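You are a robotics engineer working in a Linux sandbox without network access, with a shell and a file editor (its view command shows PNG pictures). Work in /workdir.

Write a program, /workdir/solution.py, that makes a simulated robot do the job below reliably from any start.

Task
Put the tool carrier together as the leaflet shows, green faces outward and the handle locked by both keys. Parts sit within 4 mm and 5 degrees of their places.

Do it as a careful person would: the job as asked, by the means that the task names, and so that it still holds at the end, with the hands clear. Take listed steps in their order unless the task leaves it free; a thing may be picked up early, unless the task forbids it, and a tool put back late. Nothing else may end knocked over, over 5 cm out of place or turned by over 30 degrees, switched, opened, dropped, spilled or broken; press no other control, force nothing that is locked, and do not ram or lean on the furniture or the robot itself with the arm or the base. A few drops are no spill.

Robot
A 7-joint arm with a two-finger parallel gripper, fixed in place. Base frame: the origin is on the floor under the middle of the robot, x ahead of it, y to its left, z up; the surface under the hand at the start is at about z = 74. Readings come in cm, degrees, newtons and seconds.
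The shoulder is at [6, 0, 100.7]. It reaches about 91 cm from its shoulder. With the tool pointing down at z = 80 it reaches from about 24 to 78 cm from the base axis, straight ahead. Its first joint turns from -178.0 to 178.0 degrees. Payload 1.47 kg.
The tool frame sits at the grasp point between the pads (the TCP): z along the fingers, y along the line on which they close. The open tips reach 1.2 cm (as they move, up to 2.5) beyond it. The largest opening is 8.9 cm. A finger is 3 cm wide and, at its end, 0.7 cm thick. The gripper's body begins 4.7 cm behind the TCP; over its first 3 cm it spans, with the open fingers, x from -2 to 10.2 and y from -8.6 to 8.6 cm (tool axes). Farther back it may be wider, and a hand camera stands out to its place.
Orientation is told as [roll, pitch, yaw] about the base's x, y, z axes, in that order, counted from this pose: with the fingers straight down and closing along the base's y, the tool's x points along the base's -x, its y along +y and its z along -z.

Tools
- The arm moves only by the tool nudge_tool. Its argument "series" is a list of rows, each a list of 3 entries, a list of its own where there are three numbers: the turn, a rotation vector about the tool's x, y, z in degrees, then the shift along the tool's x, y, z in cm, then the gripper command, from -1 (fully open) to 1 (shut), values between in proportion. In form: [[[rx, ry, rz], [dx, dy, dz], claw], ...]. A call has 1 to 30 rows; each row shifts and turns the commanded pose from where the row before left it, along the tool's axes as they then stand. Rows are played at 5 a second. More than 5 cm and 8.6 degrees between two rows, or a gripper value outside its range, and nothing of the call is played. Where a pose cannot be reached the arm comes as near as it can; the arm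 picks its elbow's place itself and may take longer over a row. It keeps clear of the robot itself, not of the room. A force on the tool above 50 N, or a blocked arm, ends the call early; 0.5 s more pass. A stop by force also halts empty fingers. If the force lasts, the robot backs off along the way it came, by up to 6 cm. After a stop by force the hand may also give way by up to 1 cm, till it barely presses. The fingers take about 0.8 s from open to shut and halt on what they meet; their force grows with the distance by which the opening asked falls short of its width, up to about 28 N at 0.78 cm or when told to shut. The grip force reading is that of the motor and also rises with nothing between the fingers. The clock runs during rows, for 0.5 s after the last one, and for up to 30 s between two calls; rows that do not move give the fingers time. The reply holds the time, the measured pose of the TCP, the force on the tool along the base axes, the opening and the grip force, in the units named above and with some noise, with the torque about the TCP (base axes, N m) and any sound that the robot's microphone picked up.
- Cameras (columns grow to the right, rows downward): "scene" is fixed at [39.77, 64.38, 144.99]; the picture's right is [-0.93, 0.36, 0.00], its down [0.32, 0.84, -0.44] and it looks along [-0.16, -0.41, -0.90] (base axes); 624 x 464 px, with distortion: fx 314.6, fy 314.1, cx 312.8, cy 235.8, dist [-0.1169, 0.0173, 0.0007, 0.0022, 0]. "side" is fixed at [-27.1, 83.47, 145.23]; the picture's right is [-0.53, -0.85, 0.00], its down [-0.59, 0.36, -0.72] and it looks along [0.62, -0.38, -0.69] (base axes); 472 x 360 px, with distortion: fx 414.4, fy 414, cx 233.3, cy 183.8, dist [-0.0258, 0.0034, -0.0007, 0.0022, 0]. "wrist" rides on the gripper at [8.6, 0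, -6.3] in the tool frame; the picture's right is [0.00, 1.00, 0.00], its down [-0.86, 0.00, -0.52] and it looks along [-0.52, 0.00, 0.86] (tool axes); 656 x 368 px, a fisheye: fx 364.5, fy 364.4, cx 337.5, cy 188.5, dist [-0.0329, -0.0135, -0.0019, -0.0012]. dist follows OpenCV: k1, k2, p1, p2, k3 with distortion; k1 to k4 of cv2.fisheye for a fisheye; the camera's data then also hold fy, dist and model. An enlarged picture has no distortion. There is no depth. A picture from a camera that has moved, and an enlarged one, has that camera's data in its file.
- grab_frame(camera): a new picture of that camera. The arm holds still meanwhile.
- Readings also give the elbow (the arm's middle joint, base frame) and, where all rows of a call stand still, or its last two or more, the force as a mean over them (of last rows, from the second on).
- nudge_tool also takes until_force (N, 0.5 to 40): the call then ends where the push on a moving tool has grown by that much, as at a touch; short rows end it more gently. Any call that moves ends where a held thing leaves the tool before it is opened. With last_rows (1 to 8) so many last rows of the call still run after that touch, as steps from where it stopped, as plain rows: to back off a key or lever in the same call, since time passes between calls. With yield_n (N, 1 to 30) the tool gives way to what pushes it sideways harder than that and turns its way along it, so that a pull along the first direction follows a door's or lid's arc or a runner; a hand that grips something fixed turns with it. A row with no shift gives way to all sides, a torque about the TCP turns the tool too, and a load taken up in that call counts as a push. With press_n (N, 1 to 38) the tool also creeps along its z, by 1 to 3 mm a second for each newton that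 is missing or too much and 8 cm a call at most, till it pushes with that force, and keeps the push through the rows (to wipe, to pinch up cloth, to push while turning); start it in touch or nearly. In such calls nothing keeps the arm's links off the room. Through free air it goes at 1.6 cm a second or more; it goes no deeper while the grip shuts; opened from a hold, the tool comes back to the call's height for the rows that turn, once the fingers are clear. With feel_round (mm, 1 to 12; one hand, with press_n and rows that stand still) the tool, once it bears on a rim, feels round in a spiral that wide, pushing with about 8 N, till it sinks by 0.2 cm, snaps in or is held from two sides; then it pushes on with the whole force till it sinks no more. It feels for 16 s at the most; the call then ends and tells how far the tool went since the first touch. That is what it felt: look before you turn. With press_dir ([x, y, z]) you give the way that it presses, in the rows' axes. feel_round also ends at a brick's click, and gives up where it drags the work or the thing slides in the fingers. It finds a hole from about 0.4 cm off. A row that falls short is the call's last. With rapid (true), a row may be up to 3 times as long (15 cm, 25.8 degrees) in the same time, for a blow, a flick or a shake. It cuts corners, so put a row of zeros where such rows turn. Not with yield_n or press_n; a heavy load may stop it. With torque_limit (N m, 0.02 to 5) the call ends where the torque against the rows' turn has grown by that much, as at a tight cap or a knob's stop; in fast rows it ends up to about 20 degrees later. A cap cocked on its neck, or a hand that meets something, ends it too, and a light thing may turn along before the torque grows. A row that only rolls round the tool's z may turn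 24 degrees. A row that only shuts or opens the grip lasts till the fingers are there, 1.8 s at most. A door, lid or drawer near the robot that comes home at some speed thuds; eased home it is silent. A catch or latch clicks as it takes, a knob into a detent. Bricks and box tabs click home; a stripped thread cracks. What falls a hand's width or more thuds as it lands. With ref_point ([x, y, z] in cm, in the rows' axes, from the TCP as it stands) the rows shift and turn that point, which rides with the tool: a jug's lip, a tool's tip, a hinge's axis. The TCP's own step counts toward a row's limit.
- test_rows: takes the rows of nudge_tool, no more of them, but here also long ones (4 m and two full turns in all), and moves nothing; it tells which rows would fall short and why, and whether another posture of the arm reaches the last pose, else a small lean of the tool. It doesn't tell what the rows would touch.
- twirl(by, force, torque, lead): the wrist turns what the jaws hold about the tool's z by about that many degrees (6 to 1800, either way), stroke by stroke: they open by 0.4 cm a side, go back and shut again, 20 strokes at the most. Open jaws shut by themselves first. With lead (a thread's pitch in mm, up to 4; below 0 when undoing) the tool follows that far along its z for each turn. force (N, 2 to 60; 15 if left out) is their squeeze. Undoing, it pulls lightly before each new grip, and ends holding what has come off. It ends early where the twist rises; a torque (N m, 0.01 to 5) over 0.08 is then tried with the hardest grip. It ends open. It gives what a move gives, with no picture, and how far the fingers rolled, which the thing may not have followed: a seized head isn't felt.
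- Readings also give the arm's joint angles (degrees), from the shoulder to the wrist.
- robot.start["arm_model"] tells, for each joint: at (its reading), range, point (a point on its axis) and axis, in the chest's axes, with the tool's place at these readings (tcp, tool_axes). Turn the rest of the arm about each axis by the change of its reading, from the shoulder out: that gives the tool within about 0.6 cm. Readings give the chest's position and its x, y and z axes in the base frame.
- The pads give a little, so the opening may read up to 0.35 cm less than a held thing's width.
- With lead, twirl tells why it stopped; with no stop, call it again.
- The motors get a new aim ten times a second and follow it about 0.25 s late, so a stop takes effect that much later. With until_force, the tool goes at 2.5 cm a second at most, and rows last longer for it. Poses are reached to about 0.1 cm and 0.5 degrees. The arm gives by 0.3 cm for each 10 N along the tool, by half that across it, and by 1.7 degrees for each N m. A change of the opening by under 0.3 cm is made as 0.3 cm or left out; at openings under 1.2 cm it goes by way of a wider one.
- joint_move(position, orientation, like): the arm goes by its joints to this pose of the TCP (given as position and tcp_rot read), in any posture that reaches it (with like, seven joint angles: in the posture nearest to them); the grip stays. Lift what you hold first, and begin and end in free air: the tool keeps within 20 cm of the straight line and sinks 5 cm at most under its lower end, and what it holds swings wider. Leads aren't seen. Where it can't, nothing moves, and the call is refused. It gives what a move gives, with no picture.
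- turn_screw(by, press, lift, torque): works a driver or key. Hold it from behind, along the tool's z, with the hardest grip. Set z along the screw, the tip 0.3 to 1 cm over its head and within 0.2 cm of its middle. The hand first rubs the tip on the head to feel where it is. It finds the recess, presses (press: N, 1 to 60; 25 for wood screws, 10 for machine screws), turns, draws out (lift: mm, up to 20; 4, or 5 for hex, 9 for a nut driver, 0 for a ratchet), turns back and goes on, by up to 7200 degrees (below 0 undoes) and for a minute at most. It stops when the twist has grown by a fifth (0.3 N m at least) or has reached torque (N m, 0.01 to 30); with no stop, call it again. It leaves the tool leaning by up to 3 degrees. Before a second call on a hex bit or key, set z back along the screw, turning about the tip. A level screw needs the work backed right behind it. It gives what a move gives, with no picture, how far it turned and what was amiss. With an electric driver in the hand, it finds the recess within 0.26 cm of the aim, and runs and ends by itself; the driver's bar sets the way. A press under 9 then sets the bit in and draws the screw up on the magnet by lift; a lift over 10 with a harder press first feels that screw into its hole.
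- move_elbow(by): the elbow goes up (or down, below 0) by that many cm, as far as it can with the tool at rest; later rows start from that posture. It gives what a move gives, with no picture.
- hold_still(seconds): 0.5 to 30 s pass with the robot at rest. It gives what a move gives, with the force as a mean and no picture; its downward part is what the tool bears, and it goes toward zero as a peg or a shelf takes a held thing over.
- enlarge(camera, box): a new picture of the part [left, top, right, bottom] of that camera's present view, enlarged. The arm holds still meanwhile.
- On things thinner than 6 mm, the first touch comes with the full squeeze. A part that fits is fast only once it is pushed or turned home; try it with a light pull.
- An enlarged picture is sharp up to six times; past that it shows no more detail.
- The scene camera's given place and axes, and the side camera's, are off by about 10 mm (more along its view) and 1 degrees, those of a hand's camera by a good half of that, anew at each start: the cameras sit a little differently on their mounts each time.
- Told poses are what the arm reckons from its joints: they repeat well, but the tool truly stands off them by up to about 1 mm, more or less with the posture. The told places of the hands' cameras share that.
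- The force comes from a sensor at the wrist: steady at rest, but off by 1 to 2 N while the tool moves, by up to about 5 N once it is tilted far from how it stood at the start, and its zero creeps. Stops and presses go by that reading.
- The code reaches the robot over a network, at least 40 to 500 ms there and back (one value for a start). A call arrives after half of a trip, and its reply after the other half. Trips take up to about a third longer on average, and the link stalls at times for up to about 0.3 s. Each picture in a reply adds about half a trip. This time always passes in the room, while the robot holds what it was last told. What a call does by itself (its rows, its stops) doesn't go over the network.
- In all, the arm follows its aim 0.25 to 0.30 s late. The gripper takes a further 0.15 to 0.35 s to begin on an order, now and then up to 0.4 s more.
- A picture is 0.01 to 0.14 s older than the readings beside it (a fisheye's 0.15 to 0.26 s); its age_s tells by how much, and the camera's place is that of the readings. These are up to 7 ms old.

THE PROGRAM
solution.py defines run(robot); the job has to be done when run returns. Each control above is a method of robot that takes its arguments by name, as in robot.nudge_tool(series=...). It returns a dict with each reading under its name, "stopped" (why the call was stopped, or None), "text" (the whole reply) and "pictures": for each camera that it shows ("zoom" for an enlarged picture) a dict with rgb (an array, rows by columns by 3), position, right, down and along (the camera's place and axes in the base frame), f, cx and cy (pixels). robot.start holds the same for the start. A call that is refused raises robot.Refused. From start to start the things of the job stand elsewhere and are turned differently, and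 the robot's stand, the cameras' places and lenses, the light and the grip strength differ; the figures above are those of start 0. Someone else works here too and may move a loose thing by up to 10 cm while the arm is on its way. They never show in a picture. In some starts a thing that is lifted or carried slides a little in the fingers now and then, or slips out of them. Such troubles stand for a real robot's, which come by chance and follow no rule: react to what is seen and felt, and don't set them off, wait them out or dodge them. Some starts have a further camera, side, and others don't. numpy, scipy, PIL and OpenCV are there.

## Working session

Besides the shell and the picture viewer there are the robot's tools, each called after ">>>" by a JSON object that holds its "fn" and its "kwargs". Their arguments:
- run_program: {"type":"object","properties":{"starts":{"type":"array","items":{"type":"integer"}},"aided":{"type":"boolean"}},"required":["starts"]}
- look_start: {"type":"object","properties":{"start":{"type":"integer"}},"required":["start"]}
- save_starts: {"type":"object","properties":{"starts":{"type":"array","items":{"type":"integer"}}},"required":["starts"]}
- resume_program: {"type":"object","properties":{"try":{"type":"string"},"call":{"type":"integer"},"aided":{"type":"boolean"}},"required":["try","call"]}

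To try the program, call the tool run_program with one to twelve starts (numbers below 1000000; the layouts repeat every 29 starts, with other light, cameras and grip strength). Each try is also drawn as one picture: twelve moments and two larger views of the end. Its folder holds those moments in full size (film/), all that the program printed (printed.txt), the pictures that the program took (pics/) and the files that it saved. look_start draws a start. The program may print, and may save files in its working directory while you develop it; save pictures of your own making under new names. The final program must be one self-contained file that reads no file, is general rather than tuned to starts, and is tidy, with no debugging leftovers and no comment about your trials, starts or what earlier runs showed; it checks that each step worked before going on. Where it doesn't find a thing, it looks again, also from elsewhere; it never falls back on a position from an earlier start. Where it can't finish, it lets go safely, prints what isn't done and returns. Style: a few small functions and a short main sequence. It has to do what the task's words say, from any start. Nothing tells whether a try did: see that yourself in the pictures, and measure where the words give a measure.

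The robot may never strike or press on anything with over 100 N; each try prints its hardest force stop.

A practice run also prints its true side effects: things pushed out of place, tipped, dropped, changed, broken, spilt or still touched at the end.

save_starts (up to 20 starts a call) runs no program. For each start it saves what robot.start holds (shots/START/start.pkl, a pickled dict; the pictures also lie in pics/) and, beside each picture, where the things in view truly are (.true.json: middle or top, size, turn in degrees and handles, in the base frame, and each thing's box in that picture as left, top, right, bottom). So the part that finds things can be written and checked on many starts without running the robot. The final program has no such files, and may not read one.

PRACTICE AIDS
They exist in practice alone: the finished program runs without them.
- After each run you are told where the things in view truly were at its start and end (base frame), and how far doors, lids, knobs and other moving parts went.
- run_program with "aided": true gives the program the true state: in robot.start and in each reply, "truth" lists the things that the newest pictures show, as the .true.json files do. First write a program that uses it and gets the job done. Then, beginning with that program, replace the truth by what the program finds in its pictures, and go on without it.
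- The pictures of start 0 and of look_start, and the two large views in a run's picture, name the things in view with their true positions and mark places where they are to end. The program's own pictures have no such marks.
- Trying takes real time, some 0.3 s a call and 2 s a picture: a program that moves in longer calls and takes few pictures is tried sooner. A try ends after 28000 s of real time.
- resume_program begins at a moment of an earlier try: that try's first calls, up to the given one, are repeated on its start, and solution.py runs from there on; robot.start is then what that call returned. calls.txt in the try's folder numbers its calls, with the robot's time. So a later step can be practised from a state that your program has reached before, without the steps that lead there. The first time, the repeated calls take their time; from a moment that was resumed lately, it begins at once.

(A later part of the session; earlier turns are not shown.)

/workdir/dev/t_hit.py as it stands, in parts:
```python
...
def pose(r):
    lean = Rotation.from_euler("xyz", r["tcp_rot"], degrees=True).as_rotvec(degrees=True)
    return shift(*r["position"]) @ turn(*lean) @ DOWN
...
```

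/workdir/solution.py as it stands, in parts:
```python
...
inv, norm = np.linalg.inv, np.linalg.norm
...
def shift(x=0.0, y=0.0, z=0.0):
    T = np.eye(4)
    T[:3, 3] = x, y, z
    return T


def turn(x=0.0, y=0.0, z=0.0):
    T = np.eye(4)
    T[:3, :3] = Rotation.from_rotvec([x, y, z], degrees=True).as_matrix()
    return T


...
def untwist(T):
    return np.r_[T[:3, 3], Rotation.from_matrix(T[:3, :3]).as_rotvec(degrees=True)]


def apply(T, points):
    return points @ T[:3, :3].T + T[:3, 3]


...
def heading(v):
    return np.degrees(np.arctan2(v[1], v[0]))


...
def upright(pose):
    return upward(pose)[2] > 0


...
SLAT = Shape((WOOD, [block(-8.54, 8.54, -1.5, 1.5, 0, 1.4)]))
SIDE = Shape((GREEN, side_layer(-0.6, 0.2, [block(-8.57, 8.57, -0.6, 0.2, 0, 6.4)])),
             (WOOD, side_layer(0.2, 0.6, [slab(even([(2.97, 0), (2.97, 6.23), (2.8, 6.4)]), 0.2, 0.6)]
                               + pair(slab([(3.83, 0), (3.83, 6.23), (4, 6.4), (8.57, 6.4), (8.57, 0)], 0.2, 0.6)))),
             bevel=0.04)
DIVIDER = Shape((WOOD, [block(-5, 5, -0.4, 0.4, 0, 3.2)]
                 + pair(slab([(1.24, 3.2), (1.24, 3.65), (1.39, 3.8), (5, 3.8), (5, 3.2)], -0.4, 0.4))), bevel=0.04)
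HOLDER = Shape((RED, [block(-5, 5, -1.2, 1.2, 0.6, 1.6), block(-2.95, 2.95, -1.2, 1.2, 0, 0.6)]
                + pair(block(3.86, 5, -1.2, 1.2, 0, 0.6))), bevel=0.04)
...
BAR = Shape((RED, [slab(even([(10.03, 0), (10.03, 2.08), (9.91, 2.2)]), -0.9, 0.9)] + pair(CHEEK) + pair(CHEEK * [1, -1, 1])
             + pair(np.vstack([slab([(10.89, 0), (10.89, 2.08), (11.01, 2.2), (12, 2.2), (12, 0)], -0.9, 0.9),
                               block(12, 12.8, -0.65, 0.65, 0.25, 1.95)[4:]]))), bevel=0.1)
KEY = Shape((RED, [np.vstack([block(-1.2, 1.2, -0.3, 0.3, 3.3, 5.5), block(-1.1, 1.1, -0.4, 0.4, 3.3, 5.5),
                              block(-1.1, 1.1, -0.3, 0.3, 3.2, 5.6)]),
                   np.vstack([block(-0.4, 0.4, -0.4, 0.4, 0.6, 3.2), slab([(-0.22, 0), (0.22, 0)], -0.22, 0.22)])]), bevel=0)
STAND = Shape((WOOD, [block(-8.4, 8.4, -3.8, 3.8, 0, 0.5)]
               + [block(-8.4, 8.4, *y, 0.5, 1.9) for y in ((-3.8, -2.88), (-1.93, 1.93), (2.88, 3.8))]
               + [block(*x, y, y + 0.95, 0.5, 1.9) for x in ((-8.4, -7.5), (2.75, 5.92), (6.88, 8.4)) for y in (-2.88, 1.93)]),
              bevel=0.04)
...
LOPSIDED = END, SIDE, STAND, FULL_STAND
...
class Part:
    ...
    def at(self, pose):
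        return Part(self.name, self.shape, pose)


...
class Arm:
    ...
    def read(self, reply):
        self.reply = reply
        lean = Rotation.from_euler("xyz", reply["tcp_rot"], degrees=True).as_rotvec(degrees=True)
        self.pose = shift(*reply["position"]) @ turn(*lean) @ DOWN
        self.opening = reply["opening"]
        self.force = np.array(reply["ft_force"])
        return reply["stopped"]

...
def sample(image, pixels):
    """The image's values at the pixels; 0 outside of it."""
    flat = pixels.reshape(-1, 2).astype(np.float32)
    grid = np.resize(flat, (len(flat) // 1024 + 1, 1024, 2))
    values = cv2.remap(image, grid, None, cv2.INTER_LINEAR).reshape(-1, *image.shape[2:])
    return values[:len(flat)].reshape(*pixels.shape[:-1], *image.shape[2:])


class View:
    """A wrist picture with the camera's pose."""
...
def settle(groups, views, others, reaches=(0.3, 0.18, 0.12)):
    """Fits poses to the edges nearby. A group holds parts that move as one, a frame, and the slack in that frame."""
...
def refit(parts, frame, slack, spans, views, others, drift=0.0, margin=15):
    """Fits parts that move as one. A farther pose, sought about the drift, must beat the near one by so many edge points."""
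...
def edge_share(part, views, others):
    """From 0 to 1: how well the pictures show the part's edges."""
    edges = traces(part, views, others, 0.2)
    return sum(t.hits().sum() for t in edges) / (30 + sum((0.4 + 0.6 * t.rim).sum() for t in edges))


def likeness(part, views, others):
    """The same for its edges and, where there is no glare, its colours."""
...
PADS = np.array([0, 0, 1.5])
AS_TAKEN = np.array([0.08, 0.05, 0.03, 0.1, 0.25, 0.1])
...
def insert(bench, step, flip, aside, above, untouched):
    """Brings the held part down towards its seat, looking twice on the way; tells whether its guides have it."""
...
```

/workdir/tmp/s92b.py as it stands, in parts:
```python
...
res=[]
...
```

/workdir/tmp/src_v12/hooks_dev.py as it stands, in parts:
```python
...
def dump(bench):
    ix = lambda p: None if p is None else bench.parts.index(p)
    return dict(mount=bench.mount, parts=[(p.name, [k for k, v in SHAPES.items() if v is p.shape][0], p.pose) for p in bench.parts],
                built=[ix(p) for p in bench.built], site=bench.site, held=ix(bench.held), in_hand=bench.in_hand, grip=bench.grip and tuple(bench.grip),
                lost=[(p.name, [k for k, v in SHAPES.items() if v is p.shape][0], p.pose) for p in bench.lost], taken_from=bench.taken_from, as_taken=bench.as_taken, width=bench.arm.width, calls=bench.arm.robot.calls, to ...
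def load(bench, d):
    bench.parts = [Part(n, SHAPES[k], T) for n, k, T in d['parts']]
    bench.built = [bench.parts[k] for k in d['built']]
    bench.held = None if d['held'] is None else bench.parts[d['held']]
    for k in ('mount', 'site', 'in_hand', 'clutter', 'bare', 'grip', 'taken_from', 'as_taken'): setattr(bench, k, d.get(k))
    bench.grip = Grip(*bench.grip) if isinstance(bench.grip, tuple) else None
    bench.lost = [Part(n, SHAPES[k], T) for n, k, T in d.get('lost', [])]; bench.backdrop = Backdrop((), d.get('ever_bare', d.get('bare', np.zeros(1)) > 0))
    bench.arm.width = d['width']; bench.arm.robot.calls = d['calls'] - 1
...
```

View /workdir/tmp/s92c.png

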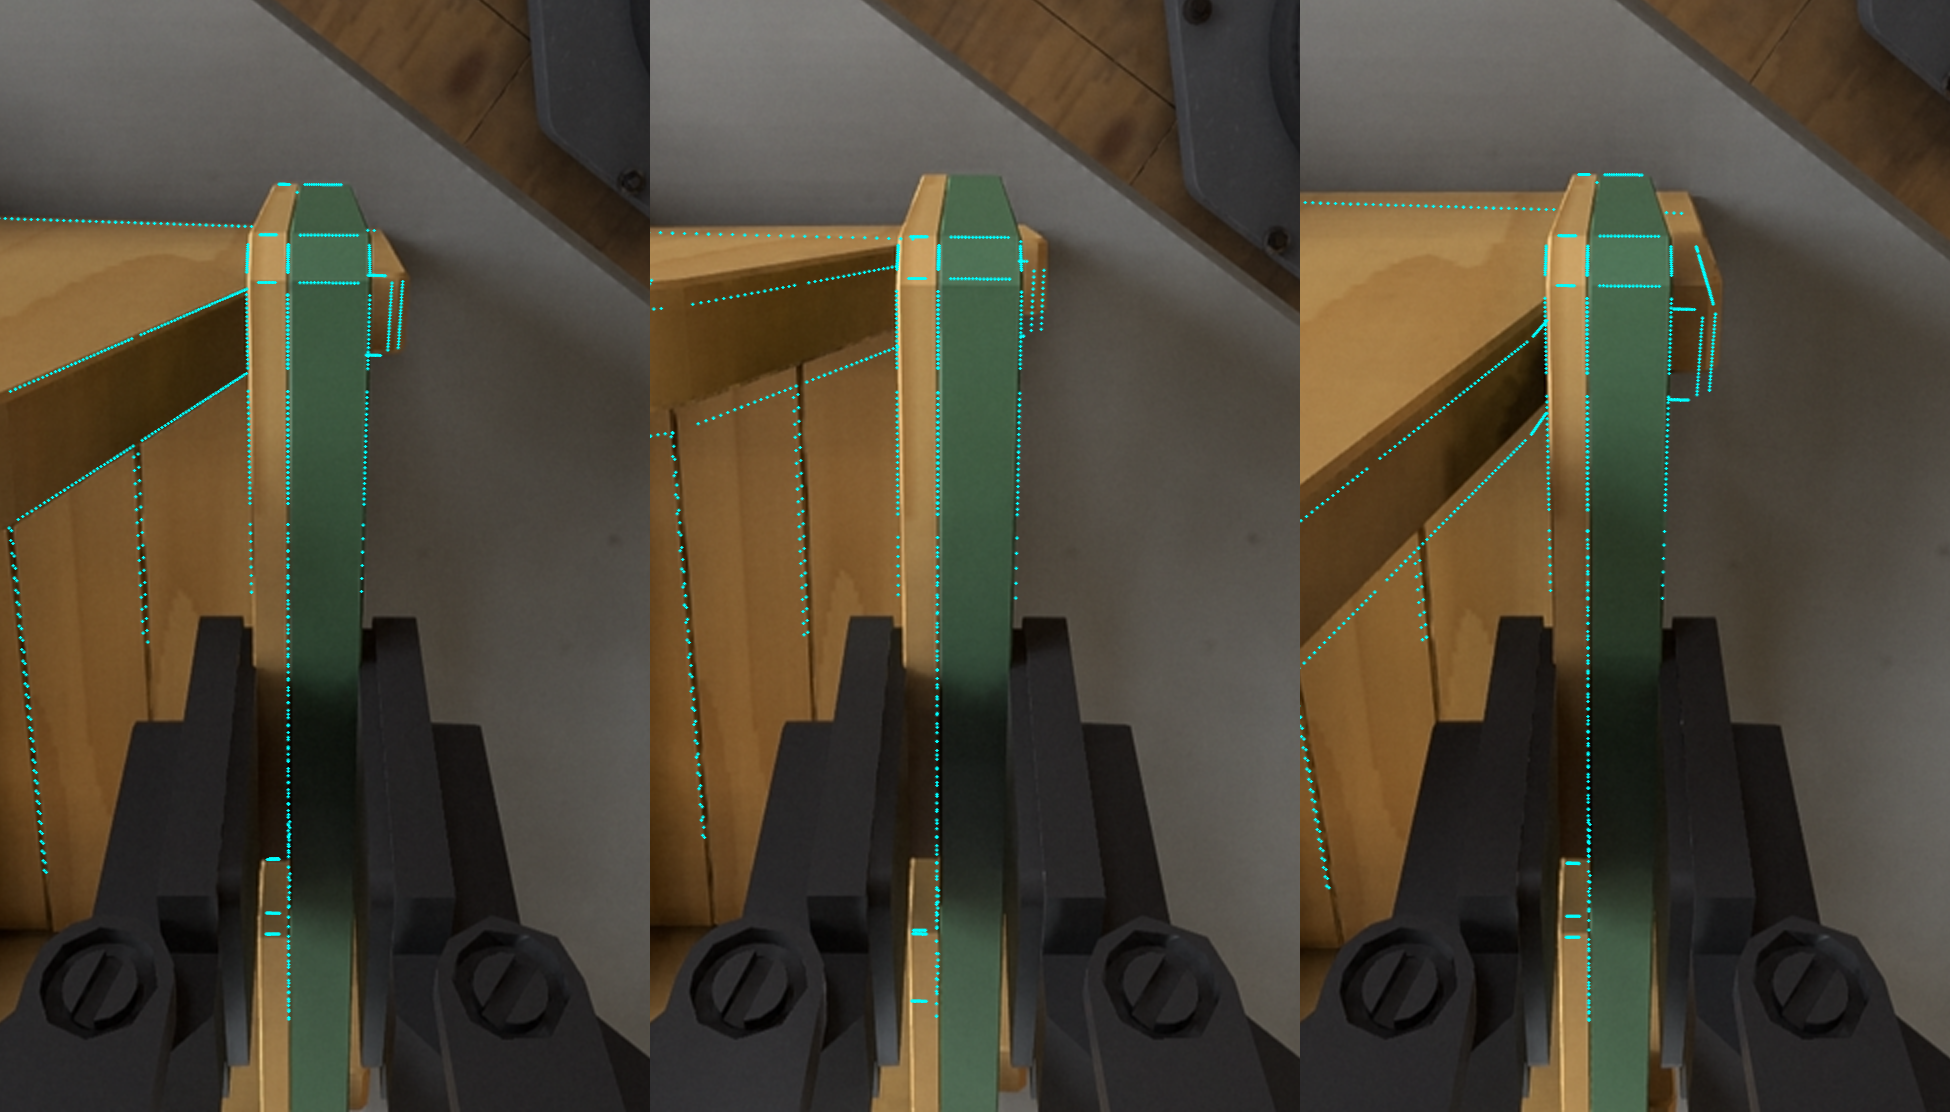

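View /workdir/tmp/sheet.png

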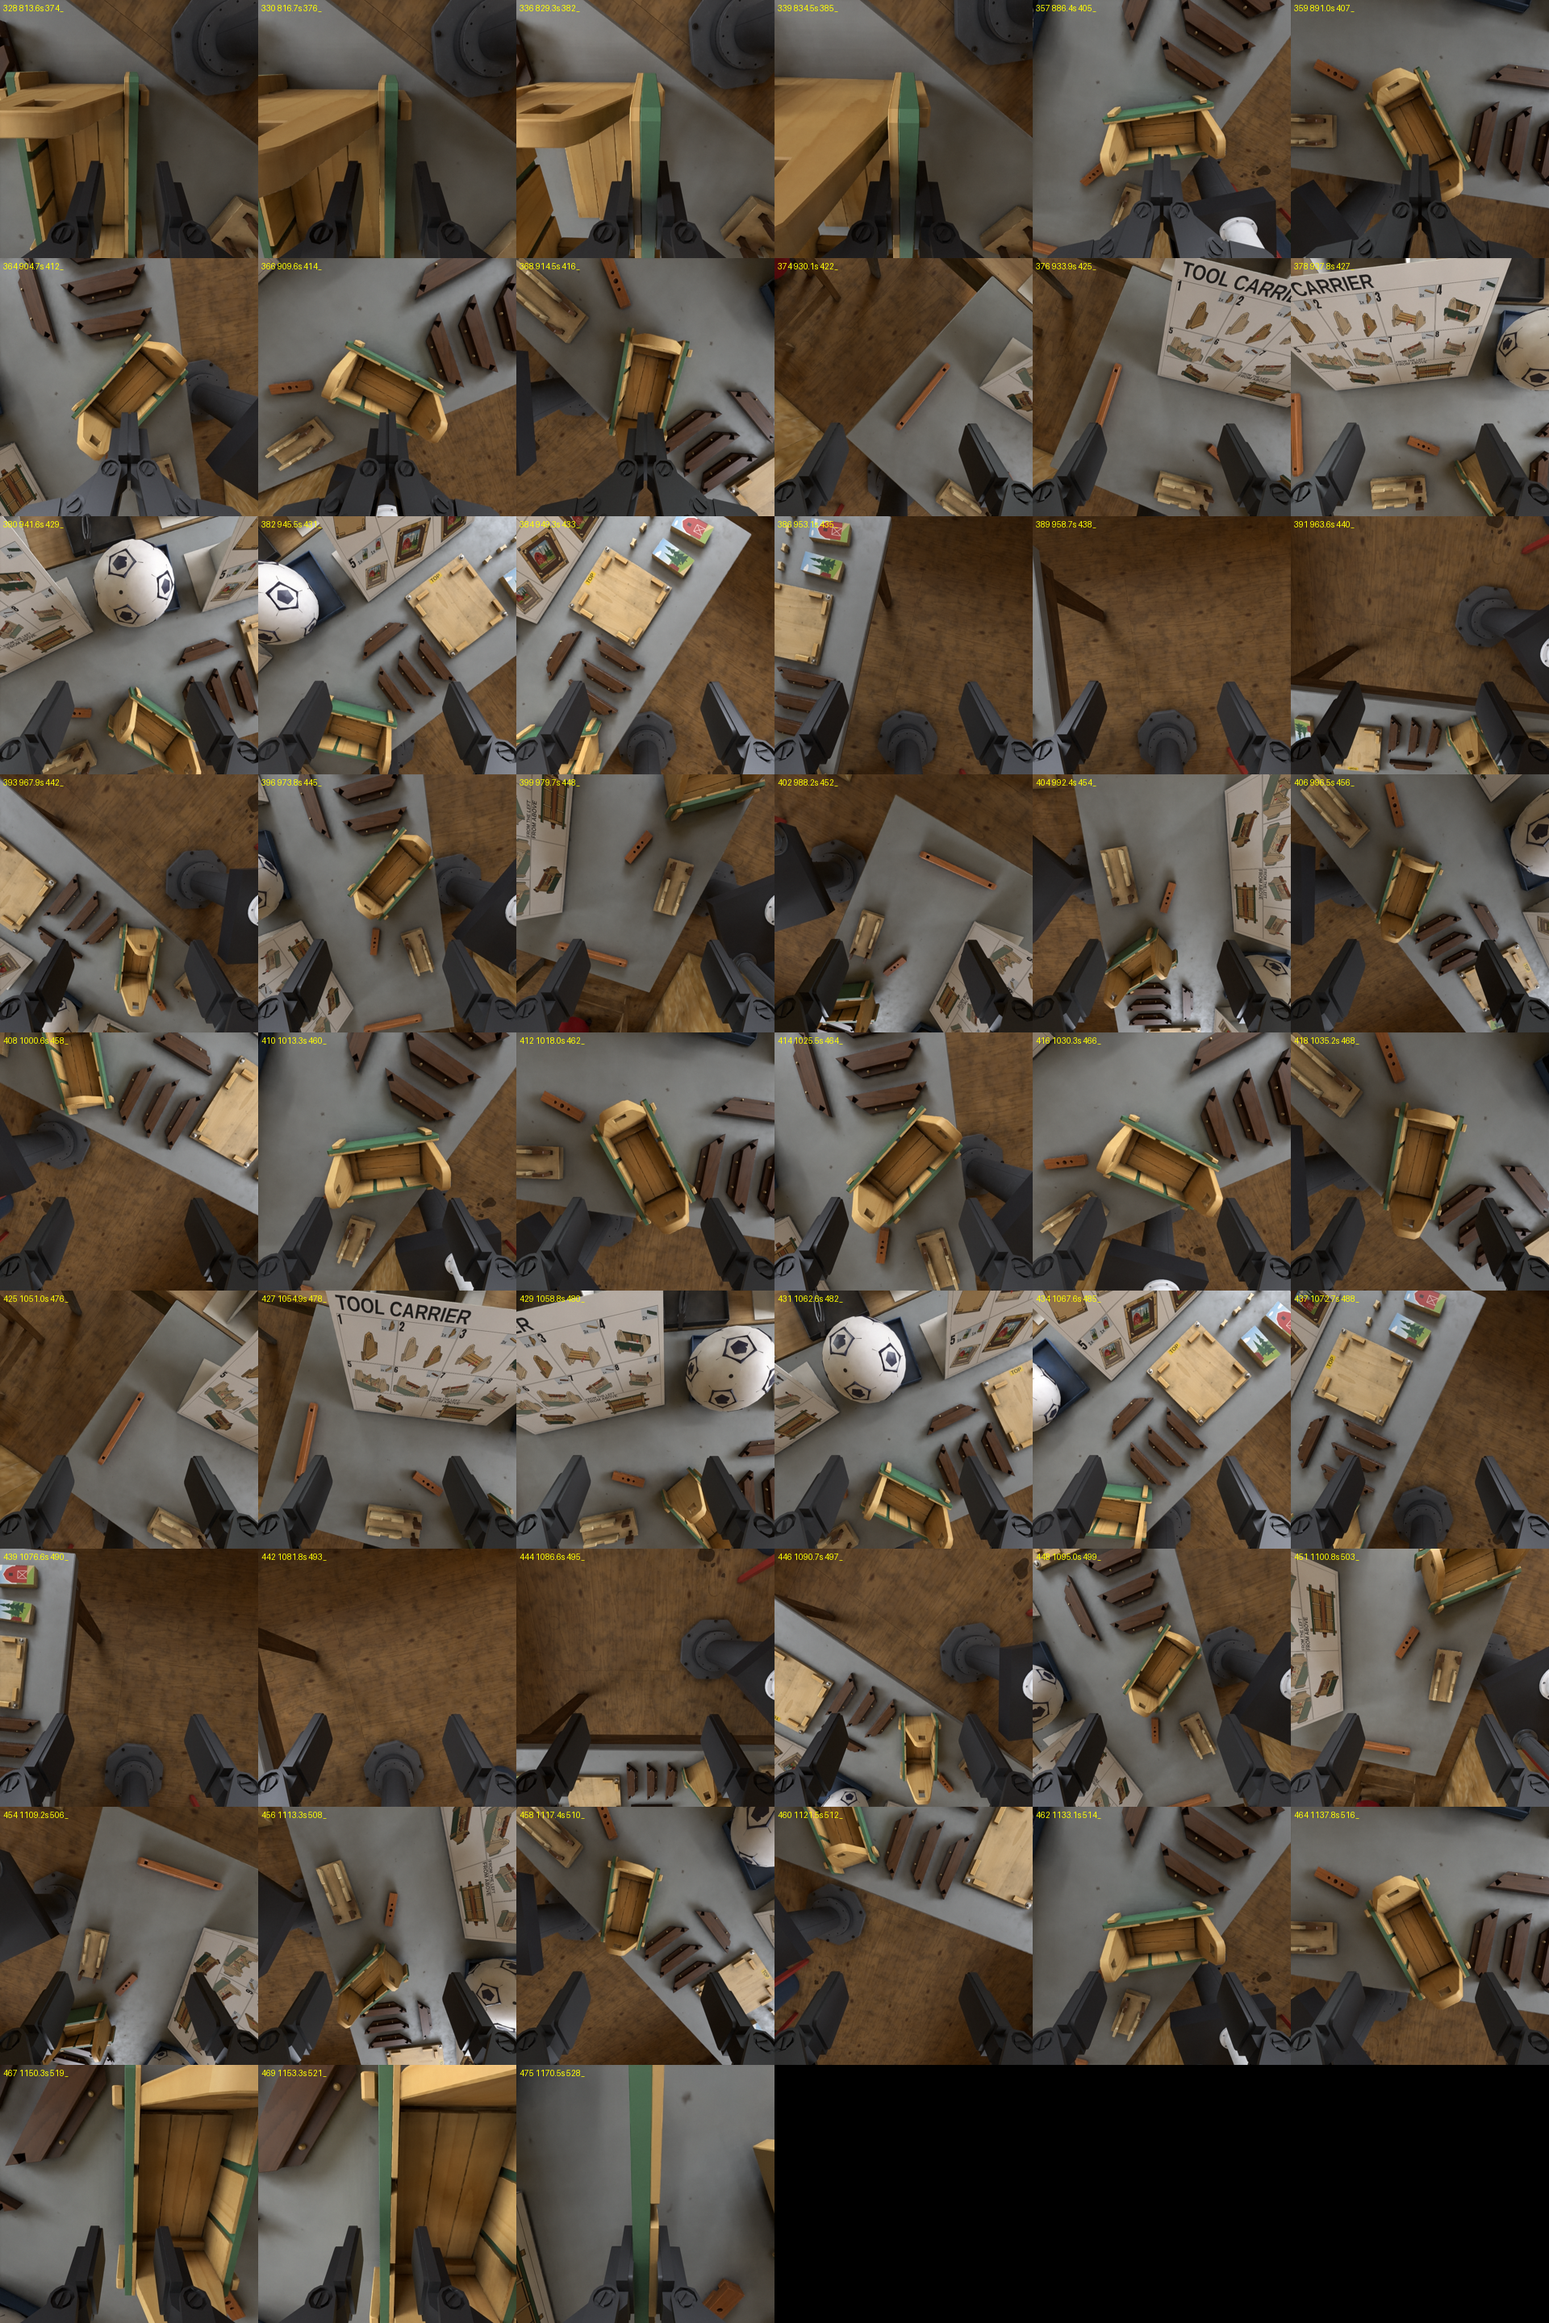

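```bash
cd /workdir && cat > tmp/partset.py <<'EOF'
import glob,re,pickle,sys,random
sys.path.insert(0,'/workdir')
from solution import *
out={}
for f in sorted(glob.glob('/workdir/runs/05*/log.txt')+glob.glob('/workdir/runs/06*/log.txt')):
    run=f.rsplit('/',1)[0]
    for l in open(f):
        m=re.match(r'  measure .*#(\d+)',l)
        if m:
            try: d=pickle.load(open(run+'/snap%03d.pkl'%int(m.group(1)),'rb'))
            except Exception as e: continue
            if d['held'] is None or not upright(d['taken_from']): continue
            k=d['parts'][d['held']][1]
            if k in('SIDE','END','DIVIDER','HOLDER'):
                d.pop('pre',None)
                off=untwist(inv(d['tool']@d['as_taken'])@d['parts'][d['held']][2])
                out.setdefault(k,[]).append((run.split('/')[-1],int(m.group(1)),d,off))
random.seed(0); D=[]
for k,L in out.items():
    real=[r for r in L if abs(r[3][2])>.3 or abs(r[3][4])>1.5]; rest=[r for r in L if not (abs(r[3][2])>.3 or abs(r[3][4])>1.5)]
    print(k,len(L),'moved',len(real),'turned',[(r[0][-7:],r[1],r[3][[0,2,4]].round(1).tolist()) for r in real if abs(r[3][4])>2.5][:12])
    D+=[(k,True,*r[:3]) for r in real]+[(k,False,*r[:3]) for r in random.sample(rest,{'SIDE':50}.get(k,20))]
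pickle.dump(D,open('/workdir/tmp/partset.pkl','wb')); print(len(D))
EOF
python3 tmp/partset.py
cat > tmp/variants.py <<'EOF'
def SL(p): return 1.5 if p.shape in LOPSIDED else 0.6
def old(p,pads,v,parts,m=15): refit([p],pads,AS_TAKEN,[.5,0,SL(p),0,8,0],[v],parts,.2-SL(p),m)
def only(p,pads,v,parts,m=5): refit([p],pads,AS_TAKEN,[0,0,SL(p),0,0,0],[v],parts,.2-SL(p),m)
def multi(p,pads,v,parts):
    others=[q for q in parts if q is not p]
    options=[p.at(shift(z=-z)@p.pose) for z in np.arange(0,2*SL(p),0.3)]
    for o in options: settle([([o],pads,AS_TAKEN*[1,1,10,1,1,1])],[v],others+[o])
    p.pose=max(options,key=lambda o:edge_share(o,[v],others+[o])).pose
EOF
cat > tmp/parttest.py <<'EOF'
import sys,pickle,os
os.environ['OMP_NUM_THREADS']='1';os.environ['OPENBLAS_NUM_THREADS']='1'
sys.path.insert(0,'/workdir')
from solution import *
import solution as S
from multiprocessing import Pool
cv2.setNumThreads(1)
np.set_printoptions(precision=2,suppress=True,linewidth=170)
SH={k:getattr(S,k) for k in 'END SLAT SIDE DIVIDER HOLDER BAR KEY STAND'.split()}
D=pickle.load(open('/workdir/tmp/partset.pkl','rb'))
exec(open('/workdir/tmp/variants.py').read())
def job(i):
    kind,real,run,k,d=D[i]; T=d['told']; rng=np.random.default_rng(i)
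    v=View(dict(rgb=cv2.imdecode(d['jpg'],1),f=d['f'],cx=d['c'][0],cy=d['c'][1],right=T[:3,0],down=T[:3,1],along=T[:3,2],position=T[:3,3]),d['opening'],d['mount'])
    parts=[Part(n,SH[s],P) for n,s,P in d['parts']]; p=parts[d['held']]
    tool=d['tool']; pads=shift(*apply(tool,PADS))@turn(z=heading(tool[:,1])-90)
    taken=tool@d['as_taken']; res={}
    for dz in ((0,) if real else (0,)+tuple(rng.uniform(.3,2*SL(p)-.45,2))):
        start=shift(z=dz)@taken
        def out(): return np.r_[untwist(inv(pads)@p.pose@inv(taken)@pads)[[0,2,4]],likeness(p,[v],parts)]
        p.pose=start.copy(); old(p,pads,v,parts); res[dz,'old']=out()
        p.pose=start.copy(); only(p,pads,v,parts); res[dz,'only']=out()
        old(p,pads,v,parts); res[dz,'only+old']=out()
        p.pose=start.copy(); multi(p,pads,v,parts); res[dz,'multi']=out()
    return kind,real,run,k,res
if __name__=='__main__':
    R=Pool(2).map(job,range(len(D)),chunksize=4)
    pickle.dump(R,open('/workdir/tmp/partres.pkl','wb'))
    N=('old','only','only+old','multi')
    for kind in ('SIDE','END','DIVIDER','HOLDER'):
        for z in (0,1):
            s=''
            for n in N:
                A=np.array([x for r in R if r[0]==kind and not r[1] for (dz,m),x in r[4].items() if m==n and (dz>0)==z])
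                s+=' | %s bad %d/%d'%(n,((abs(A[:,0])>.3)|(abs(A[:,1])>.3)|(abs(A[:,2])>2)).sum(),len(A))
            print(kind,'slid' if z else 'unslid',s)
    for r in R:
        if r[1]:
            A=np.array([r[4][0,n] for n in N])
            if (np.ptp(A,axis=0)[:3]>[.3,.3,2]).any(): print(r[0],r[2][-7:],r[3],*A)
EOF
sed -i 's/^if __name__==.__main__.:/if 0:/' tmp/s92c.py; cat > tmp/s92d.py <<'EOF'
exec(open('/workdir/tmp/s92c.py').read()); exec(open('/workdir/tmp/variants.py').read())
for n in ('284','290','293'):
    v=V(n,1.2); nominal=v.tool@inv(g); pads=shift(*apply(v.tool,PADS))@turn(z=heading(v.tool[:,1])-90)
    s=Part('side',SIDE,nominal); ps=built+[s]
    out=lambda:np.r_[untwist(inv(pads)@s.pose@inv(nominal)@pads)[[0,2,4]],likeness(s,[v],ps)]
    only(s,pads,v,ps); a=out(); P=s.pose.copy(); old(s,pads,v,ps); c=out(); s.pose=P; old(s,pads,v,ps,2); e=out(); s.pose=nominal; multi(s,pads,v,ps); print(n,a,c,e,out())
EOF
python3 tmp/s92d.py; time timeout 400 python3 tmp/parttest.py
```

```text
END 104 moved 5 turned []
SIDE 202 moved 12 turned [('start46', 32, [1.1, -2.0, -7.2]), ('start46', 33, [0.5, -2.2, -2.6]), ('start46', 34, [0.1, -2.1, -2.7]), ('start46', 35, [0.1, -2.0, -2.8]), ('start59', 48, [-0.0, -0.9, -3.2])]
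DIVIDER 198 moved 26 turned [('start52', 43, [-0.4, -1.0, 6.7]), ('start52', 44, [-0.4, -1.0, 7.0]), ('start57', 50, [-0.0, -0.2, 3.8]), ('start57', 51, [-0.0, -0.2, 3.8]), ('start30', 44, [-0.0, -0.4, 3.4]), ('start30', 45, [-0.1, -0.4, 3.4]), ('start48', 52, [-0.3, -0.3, 4.4]), ('start48', 53, [-0.3, -0.3, 4.0]), ('start56', 49, [-0.3, -0.5, 5.6]), ('start56', 50, [-0.3, -0.4, 5.5]), ('start63', 48, [-0.1, -0.7, 4.8]), ('start73', 60, [-0.4, -0.1, 4.3])]
HOLDER 111 moved 16 turned [('start52', 53, [0.0, -0.3, 2.6]), ('start52', 54, [0.0, -0.2, 5.1]), ('start43', 52, [-0.0, -0.2, -3.6]), ('start43', 53, [-0.0, -0.2, -3.0]), ('start46', 55, [0.1, -0.3, 2.9]), ('start46', 56, [0.0, -0.3, 3.4]), ('start53', 61, [-0.2, 0.1, 10.2]), ('start53', 62, [-0.2, 0.2, 9.5]), ('start53', 63, [0.0, -0.1, 9.3]), ('start53', 64, [0.0, -0.1, 9.5]), ('start53', 65, [-0.1, -0.8, 7.6]), ('start56', 54, [-0.1, -0.0, 8.7])]
169
grip [  5.06  -0.     5.91 179.32  -0.    15.69] (np.float64(0.12065409724585922), np.float64(0.42133228944194767))
284 [-0.11 -1.83 -0.    0.88] [-0.12 -1.83 -0.03  0.89] [-0.12 -1.83 -0.03  0.89] [-0.11 -1.84  0.    0.88]
290 [-0.05 -2.1   0.04  0.71] [-0.29 -1.82  1.4   0.83] [-0.29 -1.82  1.4   0.83] [-0.1  -2.03  0.03  0.72]
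293 [-0.07 -1.76  0.09  0.83] [-0.07 -1.75  0.12  0.84] [-0.3  -1.55 -2.61  0.81] [-0.06 -1.75  0.11  0.83]
SIDE unslid  | old bad 0/50 | only bad 0/50 | only+old bad 0/50 | multi bad 5/50
SIDE slid  | old bad 47/100 | only bad 6/100 | only+old bad 5/100 | multi bad 8/100
END unslid  | old bad 0/20 | only bad 0/20 | only+old bad 0/20 | multi bad 4/20
END slid  | old bad 11/40 | only bad 7/40 | only+old bad 5/40 | multi bad 9/40
DIVIDER unslid  | old bad 0/20 | only bad 0/20 | only+old bad 1/20 | multi bad 6/20
DIVIDER slid  | old bad 25/40 | only bad 11/40 | only+old bad 10/40 | multi bad 4/40
HOLDER unslid  | old bad 0/20 | only bad 0/20 | only+old bad 0/20 | multi bad 0/20
HOLDER slid  | old bad 17/40 | only bad 6/40 | only+old bad 2/40 | multi bad 0/40
END start73 90 [ 0.   -0.01  0.02  0.58] [ 0.   -0.01  0.02  0.58] [ 0.24 -0.84  0.75  0.6 ] [ 0.09 -0.47  0.1   0.65]
END start76 11 [ 0.22 -1.62  0.59  0.79] [ 0.1  -1.73 -0.1   0.76] [ 0.13 -1.72 -0.02  0.78] [ 0.15 -1.3   0.02  0.85]
SIDE start43 37 [-0.12 -0.03  2.08  0.86] [-0.02  0.01  0.06  0.75] [-0.12 -0.01  2.07  0.86] [-0.01 -0.07  0.09  0.76]
SIDE start43 38 [-0.11 -0.07  2.18  0.89] [-0.01  0.01  0.05  0.79] [-0.11 -0.03  2.15  0.89] [-0.21 -0.32  0.19  0.8 ]
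SIDE start46 32 [ 0.15 -2.68 -2.41  0.77] [-0.06 -2.47  0.    0.76] [-0.   -2.49 -4.14  0.89] [-0.2  -2.32  0.15  0.89]
SIDE start46 33 [ 0.01 -2.4  -2.59  0.76] [-0.07 -2.7   0.05  0.78] [-0.07 -2.7   0.05  0.78] [-0.06 -2.13 -0.05  0.81]
SIDE start46 34 [-0.23 -2.3  -2.7   0.9 ] [-0.03 -2.59  0.03  0.78] [-0.23 -2.31 -2.68  0.9 ] [-0.03 -2.46  0.08  0.82]
SIDE start46 35 [-0.25 -2.22 -2.78  0.88] [-0.04 -2.15  0.11  0.8 ] [-0.25 -2.3  -2.74  0.88] [-0.04 -2.12  0.1   0.8 ]
SIDE start59 47 [ 0.12 -0.81  2.43  0.92] [-0.02 -0.45 -0.02  0.88] [-0.04 -0.45 -0.06  0.91] [ 0.03 -0.65  0.2   0.89]
SIDE start59 48 [ 0.32 -0.8   3.19  0.92] [-0.01 -0.43  0.03  0.91] [-0.05 -0.69  2.7   0.95] [-0.01 -0.43  0.02  0.91]
SIDE start73 48 [ 0.14 -0.86  1.46  0.85] [ 0.01 -0.54  0.01  0.89] [ 0.02 -0.54  0.01  0.88] [ 0.03 -0.57  0.03  0.89]
DIVIDER start52 43 [-0.02 -0.72 -6.71  0.78] [ 0.04 -0.64 -0.02  0.54] [-0.02 -0.73 -6.65  0.78] [ 0.09 -1.08 -0.05  0.72]
DIVIDER start52 44 [-0.09 -0.73 -6.88  0.83] [-0.   -1.09 -0.01  0.72] [-0.08 -0.75 -6.37  0.84] [ 0.05 -0.91 -0.1   0.76]
DIVIDER start57 51 [-0.2  -0.02 -3.84  0.82] [-0.11 -0.02 -0.04  0.75] [-0.2  -0.02 -3.88  0.82] [-0.1  -0.08 -0.03  0.75]
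DIVIDER start30 44 [-0.15 -0.27 -3.42  0.78] [-0.05 -0.35  0.02  0.71] [-0.05 -0.35  0.03  0.71] [-0.05 -0.36  0.03  0.71]
DIVIDER start30 45 [-0.15 -0.22 -3.4   0.8 ] [-0.05 -0.31  0.02  0.73] [-0.05 -0.31  0.03  0.73] [-0.05 -0.32  0.03  0.73]
DIVIDER start48 52 [ 0.09 -0.11 -4.17  0.78] [-0.02 -0.9   0.01  0.74] [-0.02 -0.9   0.01  0.75] [-0.02 -0.9   0.01  0.74]
DIVIDER start48 53 [ 0.1  -0.11 -3.97  0.78] [-0.01 -0.76  0.07  0.68] [ 0.03 -0.9   3.17  0.76] [-0.06 -0.86  0.03  0.73]
DIVIDER start56 49 [-0.05 -0.24 -5.66  0.8 ] [-0.03 -0.82 -0.03  0.72] [-0.03 -0.82 -0.06  0.72] [ 0.08 -0.29 -0.09  0.79]
DIVIDER start56 50 [-0.07 -0.21 -5.58  0.78] [ 0.06 -0.26 -0.08  0.79] [ 0.06 -0.27 -0.15  0.78] [ 0.06 -0.28 -0.08  0.79]
DIVIDER start62 48 [-0.31 -0.39 -2.22  0.77] [-0.12 -0.   -0.01  0.61] [-0.31 -0.29 -3.13  0.8 ] [-0.18 -0.22 -0.01  0.72]
DIVIDER start62 49 [-0.31 -0.36 -2.33  0.77] [-0.11 -0.   -0.01  0.62] [-0.31 -0.34 -2.48  0.76] [-0.18 -0.2  -0.01  0.73]
DIVIDER start63 48 [-0.2  -0.55 -4.84  0.75] [-0.05 -0.61  0.04  0.71] [-0.05 -0.61  0.06  0.71] [-0.   -0.41 -0.01  0.8 ]
DIVIDER start73 60 [ 0.1   0.08 -4.32  0.79] [ 0.   -0.83  0.03  0.74] [ 0.   -0.82  0.06  0.74] [ 0.01 -0.73 -0.01  0.75]
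DIVIDER start73 64 [ 0.01  0.27 -5.32  0.83] [ 0.09 -0.   -0.05  0.76] [ 0.09 -0.01 -0.09  0.75] [ 0.09 -0.02 -0.05  0.75]
DIVIDER start75 50 [ 0.12 -1.06 -8.26  0.73] [ 0.02 -0.36 -0.02  0.43] [  0.08  -0.74 -10.87   0.82] [ 0.06 -1.19 -0.02  0.61]
DIVIDER start75 51 [-0.03 -1.04 -8.58  0.73] [-0.01 -0.4  -0.03  0.49] [ -0.02  -0.75 -10.92   0.81] [-0.   -0.44 -0.05  0.49]
DIVIDER start76 45 [-0.06 -0.75 -7.28  0.84] [ 0.03 -0.74 -0.03  0.68] [ 0.09 -0.87 -2.14  0.81] [ 0.1  -0.91 -0.1   0.79]
DIVIDER start76 46 [-0.14 -0.76 -7.12  0.8 ] [ 0.02 -0.91 -0.06  0.75] [ 0.02 -0.91 -0.11  0.74] [ 0.02 -0.9  -0.06  0.75]
DIVIDER start76 50 [ 0.03 -0.08 -2.52  0.81] [ 0.02 -0.34 -0.02  0.76] [ 0.02 -0.34 -0.04  0.77] [ 0.01 -0.49  0.05  0.73]
DIVIDER start76 51 [ 0.04 -0.06 -2.56  0.82] [ 0.02 -0.34 -0.01  0.77] [ 0.02 -0.34 -0.01  0.77] [ 0.02 -0.33 -0.02  0.77]
DIVIDER start77 51 [-0.02 -0.21 -5.72  0.76] [-0.01 -0.88  0.02  0.72] [-0.01 -0.88  0.03  0.72] [-0.01 -0.87  0.02  0.72]
DIVIDER start77 58 [-0.14 -0.15 -2.35  0.79] [-0.05 -0.2  -0.    0.75] [-0.06 -0.2  -0.03  0.76] [-0.05 -0.2  -0.01  0.75]
HOLDER start52 53 [-0.1  -0.23 -2.65  0.7 ] [-0.08 -0.01 -0.04  0.54] [-0.08 -0.02 -0.09  0.67] [-0.04 -0.32 -0.04  0.58]
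HOLDER start52 54 [-0.19 -0.06 -5.33  0.73] [-0.08 -0.   -0.05  0.63] [-0.09 -0.01 -0.12  0.72] [-0.07 -0.24 -0.05  0.62]
HOLDER start43 52 [-0.13 -0.13 -3.51  0.78] [-0.06 -0.27 -0.05  0.67] [-0.07 -0.28 -0.11  0.69] [-0.06 -0.3  -0.04  0.67]
HOLDER start43 53 [-0.13 -0.16 -2.96  0.78] [-0.08 -0.32 -0.04  0.67] [-0.08 -0.32 -0.1   0.74] [-0.08 -0.3  -0.05  0.68]
HOLDER start46 55 [-0.14 -0.31 -3.18  0.77] [ 0.04 -0.33 -0.03  0.68] [ 0.04 -0.33 -0.06  0.69] [-0.07 -0.39 -0.03  0.72]
HOLDER start46 56 [-0.12 -0.24 -3.43  0.78] [ 0.05 -0.3  -0.05  0.68] [ 0.06 -0.3  -0.09  0.68] [-0.06 -0.33 -0.05  0.73]
HOLDER start53 61 [-0.15 -0.1  -4.81  0.75] [ 0.06 -0.   -0.03  0.53] [-0.16 -0.06 -5.02  0.75] [-0.04 -0.47 -0.02  0.64]
HOLDER start53 62 [-0.04  0.28 -9.49  0.75] [ 0.08 -0.   -0.03  0.42] [-0.03  0.13 -9.33  0.71] [ 0.09 -0.27 -0.04  0.56]
HOLDER start53 63 [-0.28  0.   -9.31  0.73] [-0.13 -0.   -0.01  0.44] [ -0.3    0.06 -10.02   0.73] [-0.12 -0.43 -0.02  0.61]
HOLDER start53 64 [-0.29  0.05 -9.48  0.74] [-0.13 -0.   -0.01  0.45] [-0.28 -0.02 -9.22  0.74] [-0.12 -0.4  -0.02  0.62]
HOLDER start53 65 [-0.25 -0.67 -7.27  0.69] [-0.14 -0.93  0.    0.65] [-0.14 -0.93 -0.02  0.65] [-0.14 -0.94  0.    0.65]
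HOLDER start56 54 [-0.09  0.05 -8.68  0.72] [-0.02 -0.43 -0.04  0.54] [-0.03 -0.43 -0.08  0.54] [ 0.1  -0.24 -0.06  0.66]
HOLDER start56 55 [-0.1   0.1  -8.66  0.71] [ 0.06 -0.4  -0.04  0.6 ] [-0.16 -0.22 -4.22  0.73] [-0.1  -0.36 -0.03  0.61]
HOLDER start56 56 [-0.22 -0.1  -7.08  0.72] [-0.09 -0.42 -0.02  0.6 ] [-0.1  -0.42 -0.05  0.6 ] [-0.09 -0.36 -0.02  0.61]
HOLDER start56 57 [-0.13 -0.33 -3.25  0.73] [-0.08 -0.5  -0.01  0.59] [-0.14 -0.25 -3.75  0.73] [-0.08 -0.35 -0.04  0.61]
HOLDER start73 96 [-0.05 -0.58 -4.81  0.81] [-0.01 -0.71 -0.07  0.69] [-0.04 -0.58 -4.81  0.81] [-0.01 -0.74 -0.06  0.69]
real	1m32.714s
user	2m58.972s
sys	0m2.291s
```

```bash
cd /workdir; ls; wc -l solution.py; grep -n "def measure" -A60 src/60_work.py
```

```text
__pycache__
dev
pics
runs
shots
solution.py
src
start0
tmp
2065 solution.py
227:def measure(bench, margin=15, untouched=False):
228-    """Measures how the held part sits in the fingers, and where the carrier stands as seen from here.
229-
230-    A slat or the bar shows too few edges to follow a slide in the fingers. Gives how well the view bears the part out.
231-    """
232-    part, views = bench.held, [bench.view()]
233-    part.pose = bench.arm.pose @ bench.as_taken
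234-    before, ref = bench.as_taken, bench.built[0].pose if bench.built else np.eye(4)  # dev
235-    pads = shift(*apply(bench.arm.pose, PADS)) @ turn(z=heading(bench.arm.pose[:, 1]) - 90)
236-    slack = AS_TAKEN * [1, 1, 1, 1, 1 if upright(bench.taken_from) else 8, 1]
237-    if part.shape in (SLAT, BAR):
238-        settle([([part], pads, slack)], views, bench.parts)
239-    elif part.shape is KEY and untouched and upright(bench.taken_from):
240-        # A key that has slid looks much like one that has turned, but it hangs straight until it meets something.
241-        refit([part], pads, slack, [0, 0, 0.6, 0, 0, 0], views, bench.parts, -0.4, 0)
242-    else:
243-        slide = 1.5 if part.shape in LOPSIDED else 0.6
244-        refit([part], pads, slack, [0.5 * (part.shape is not KEY), 0, slide, 0, 8, 0], views, bench.parts, 0.2 - slide, margin)
245-    if bench.built:
246-        dragged = 3.0 if part.shape is BAR else 0.8
247-        refit(bench.built, carrier_frame(bench), AS_ONE, [dragged, 0.8, 0, 0, 0, 2.5], views, bench.parts)
248-    bench.in_hand = inv(bench.arm.pose) @ part.pose
249-    note("  measure", likeness(part, views, bench.parts), untwist(inv(pads) @ part.pose @ inv(bench.arm.pose @ before) @ pads), "carrier", untwist(inv(bench.site) @ bench.built[0].pose @ inv(ref) @ bench.site) if bench.built else "")
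250-    snapshot(bench, "measure")
251-    if borne_out(bench.built, views, bench.parts) < 0.35:
252-        raise Trouble("the carrier is not where it was")
253-    return likeness(part, views, bench.parts)
254-
255-
256-def bring(bench, pose, step=3.5, **guard):
257-    """Moves the held part to a pose."""
258-    bench.moved(bench.arm.go(pose @ inv(bench.in_hand), step, **guard))
259-
260-
261-def wriggle(bench, pose, sway):
262-    """Sways the held part from side to side while easing it down."""
263-    moves = [pose[:3, :3] @ [sway * np.sin(6 * np.pi * t), sway * np.sin(4 * np.pi * t), -0.35 * t]
264-             for t in np.arange(1, 25) / 24]
265-    bench.arm.play([shift(*move) @ bench.arm.pose for move in moves], until_force=9)
266-    bench.moved()
267-    note("  wriggle", untwist(inv(pose) @ bench.held.pose), bench.arm.force)
268-
269-
270-def lower(bench, pose, step=0.15, sways=(0.12, 0.22)):
271-    """Lowers the held part to a pose, wriggling it where it catches; gives the height by which it falls short."""
272-    for sway in (*sways, None):
273-        bench.arm.go(pose @ inv(bench.in_hand), step, until_force=3)
274-        bench.moved()
275-        short = bench.held.pose[2, 3] - pose[2, 3]
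276-        note("  lower", untwist(inv(pose) @ bench.held.pose), bench.arm.force)
277-        if short < 0.3 or sway is None:
278-            return short
279-        wriggle(bench, pose, sway)
280-
281-
282-def let_go(bench, rise):
283-    arm, part = bench.arm, bench.held
284-    if upward(part.pose)[0]:
285-        # A part that stands on end topples at the least jerk.
286-        for width in arm.opening + np.array([-0.17, 0.17, 0.55]):
287-            arm.jaws(width)
```

```bash
cd /workdir; cat tmp/variants.py; cat tmp/parttest.py | head -120
```

```text
def SL(p): return 1.5 if p.shape in LOPSIDED else 0.6
def old(p,pads,v,parts,m=15): refit([p],pads,AS_TAKEN,[.5,0,SL(p),0,8,0],[v],parts,.2-SL(p),m)
def only(p,pads,v,parts,m=5): refit([p],pads,AS_TAKEN,[0,0,SL(p),0,0,0],[v],parts,.2-SL(p),m)
def multi(p,pads,v,parts):
    others=[q for q in parts if q is not p]
    options=[p.at(shift(z=-z)@p.pose) for z in np.arange(0,2*SL(p),0.3)]
    for o in options: settle([([o],pads,AS_TAKEN*[1,1,10,1,1,1])],[v],others+[o])
    p.pose=max(options,key=lambda o:edge_share(o,[v],others+[o])).pose
import sys,pickle,os
os.environ['OMP_NUM_THREADS']='1';os.environ['OPENBLAS_NUM_THREADS']='1'
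sys.path.insert(0,'/workdir')
from solution import *
import solution as S
from multiprocessing import Pool
cv2.setNumThreads(1)
np.set_printoptions(precision=2,suppress=True,linewidth=170)
SH={k:getattr(S,k) for k in 'END SLAT SIDE DIVIDER HOLDER BAR KEY STAND'.split()}
D=pickle.load(open('/workdir/tmp/partset.pkl','rb'))
exec(open('/workdir/tmp/variants.py').read())
def job(i):
    kind,real,run,k,d=D[i]; T=d['told']; rng=np.random.default_rng(i)
    v=View(dict(rgb=cv2.imdecode(d['jpg'],1),f=d['f'],cx=d['c'][0],cy=d['c'][1],right=T[:3,0],down=T[:3,1],along=T[:3,2],position=T[:3,3]),d['opening'],d['mount'])
    parts=[Part(n,SH[s],P) for n,s,P in d['parts']]; p=parts[d['held']]
    tool=d['tool']; pads=shift(*apply(tool,PADS))@turn(z=heading(tool[:,1])-90)
    taken=tool@d['as_taken']; res={}
    for dz in ((0,) if real else (0,)+tuple(rng.uniform(.3,2*SL(p)-.45,2))):
        start=shift(z=dz)@taken
        def out(): return np.r_[untwist(inv(pads)@p.pose@inv(taken)@pads)[[0,2,4]],likeness(p,[v],parts)]
        p.pose=start.copy(); old(p,pads,v,parts); res[dz,'old']=out()
        p.pose=start.copy(); only(p,pads,v,parts); res[dz,'only']=out()
        old(p,pads,v,parts); res[dz,'only+old']=out()
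        p.pose=start.copy(); multi(p,pads,v,parts); res[dz,'multi']=out()
    return kind,real,run,k,res
if __name__=='__main__':
    R=Pool(2).map(job,range(len(D)),chunksize=4)
    pickle.dump(R,open('/workdir/tmp/partres.pkl','wb'))
    N=('old','only','only+old','multi')
    for kind in ('SIDE','END','DIVIDER','HOLDER'):
        for z in (0,1):
            s=''
            for n in N:
                A=np.array([x for r in R if r[0]==kind and not r[1] for (dz,m),x in r[4].items() if m==n and (dz>0)==z])
                s+=' | %s bad %d/%d'%(n,((abs(A[:,0])>.3)|(abs(A[:,1])>.3)|(abs(A[:,2])>2)).sum(),len(A))
            print(kind,'slid' if z else 'unslid',s)
    for r in R:
        if r[1]:
            A=np.array([r[4][0,n] for n in N])
            if (np.ptp(A,axis=0)[:3]>[.3,.3,2]).any(): print(r[0],r[2][-7:],r[3],*A)
```

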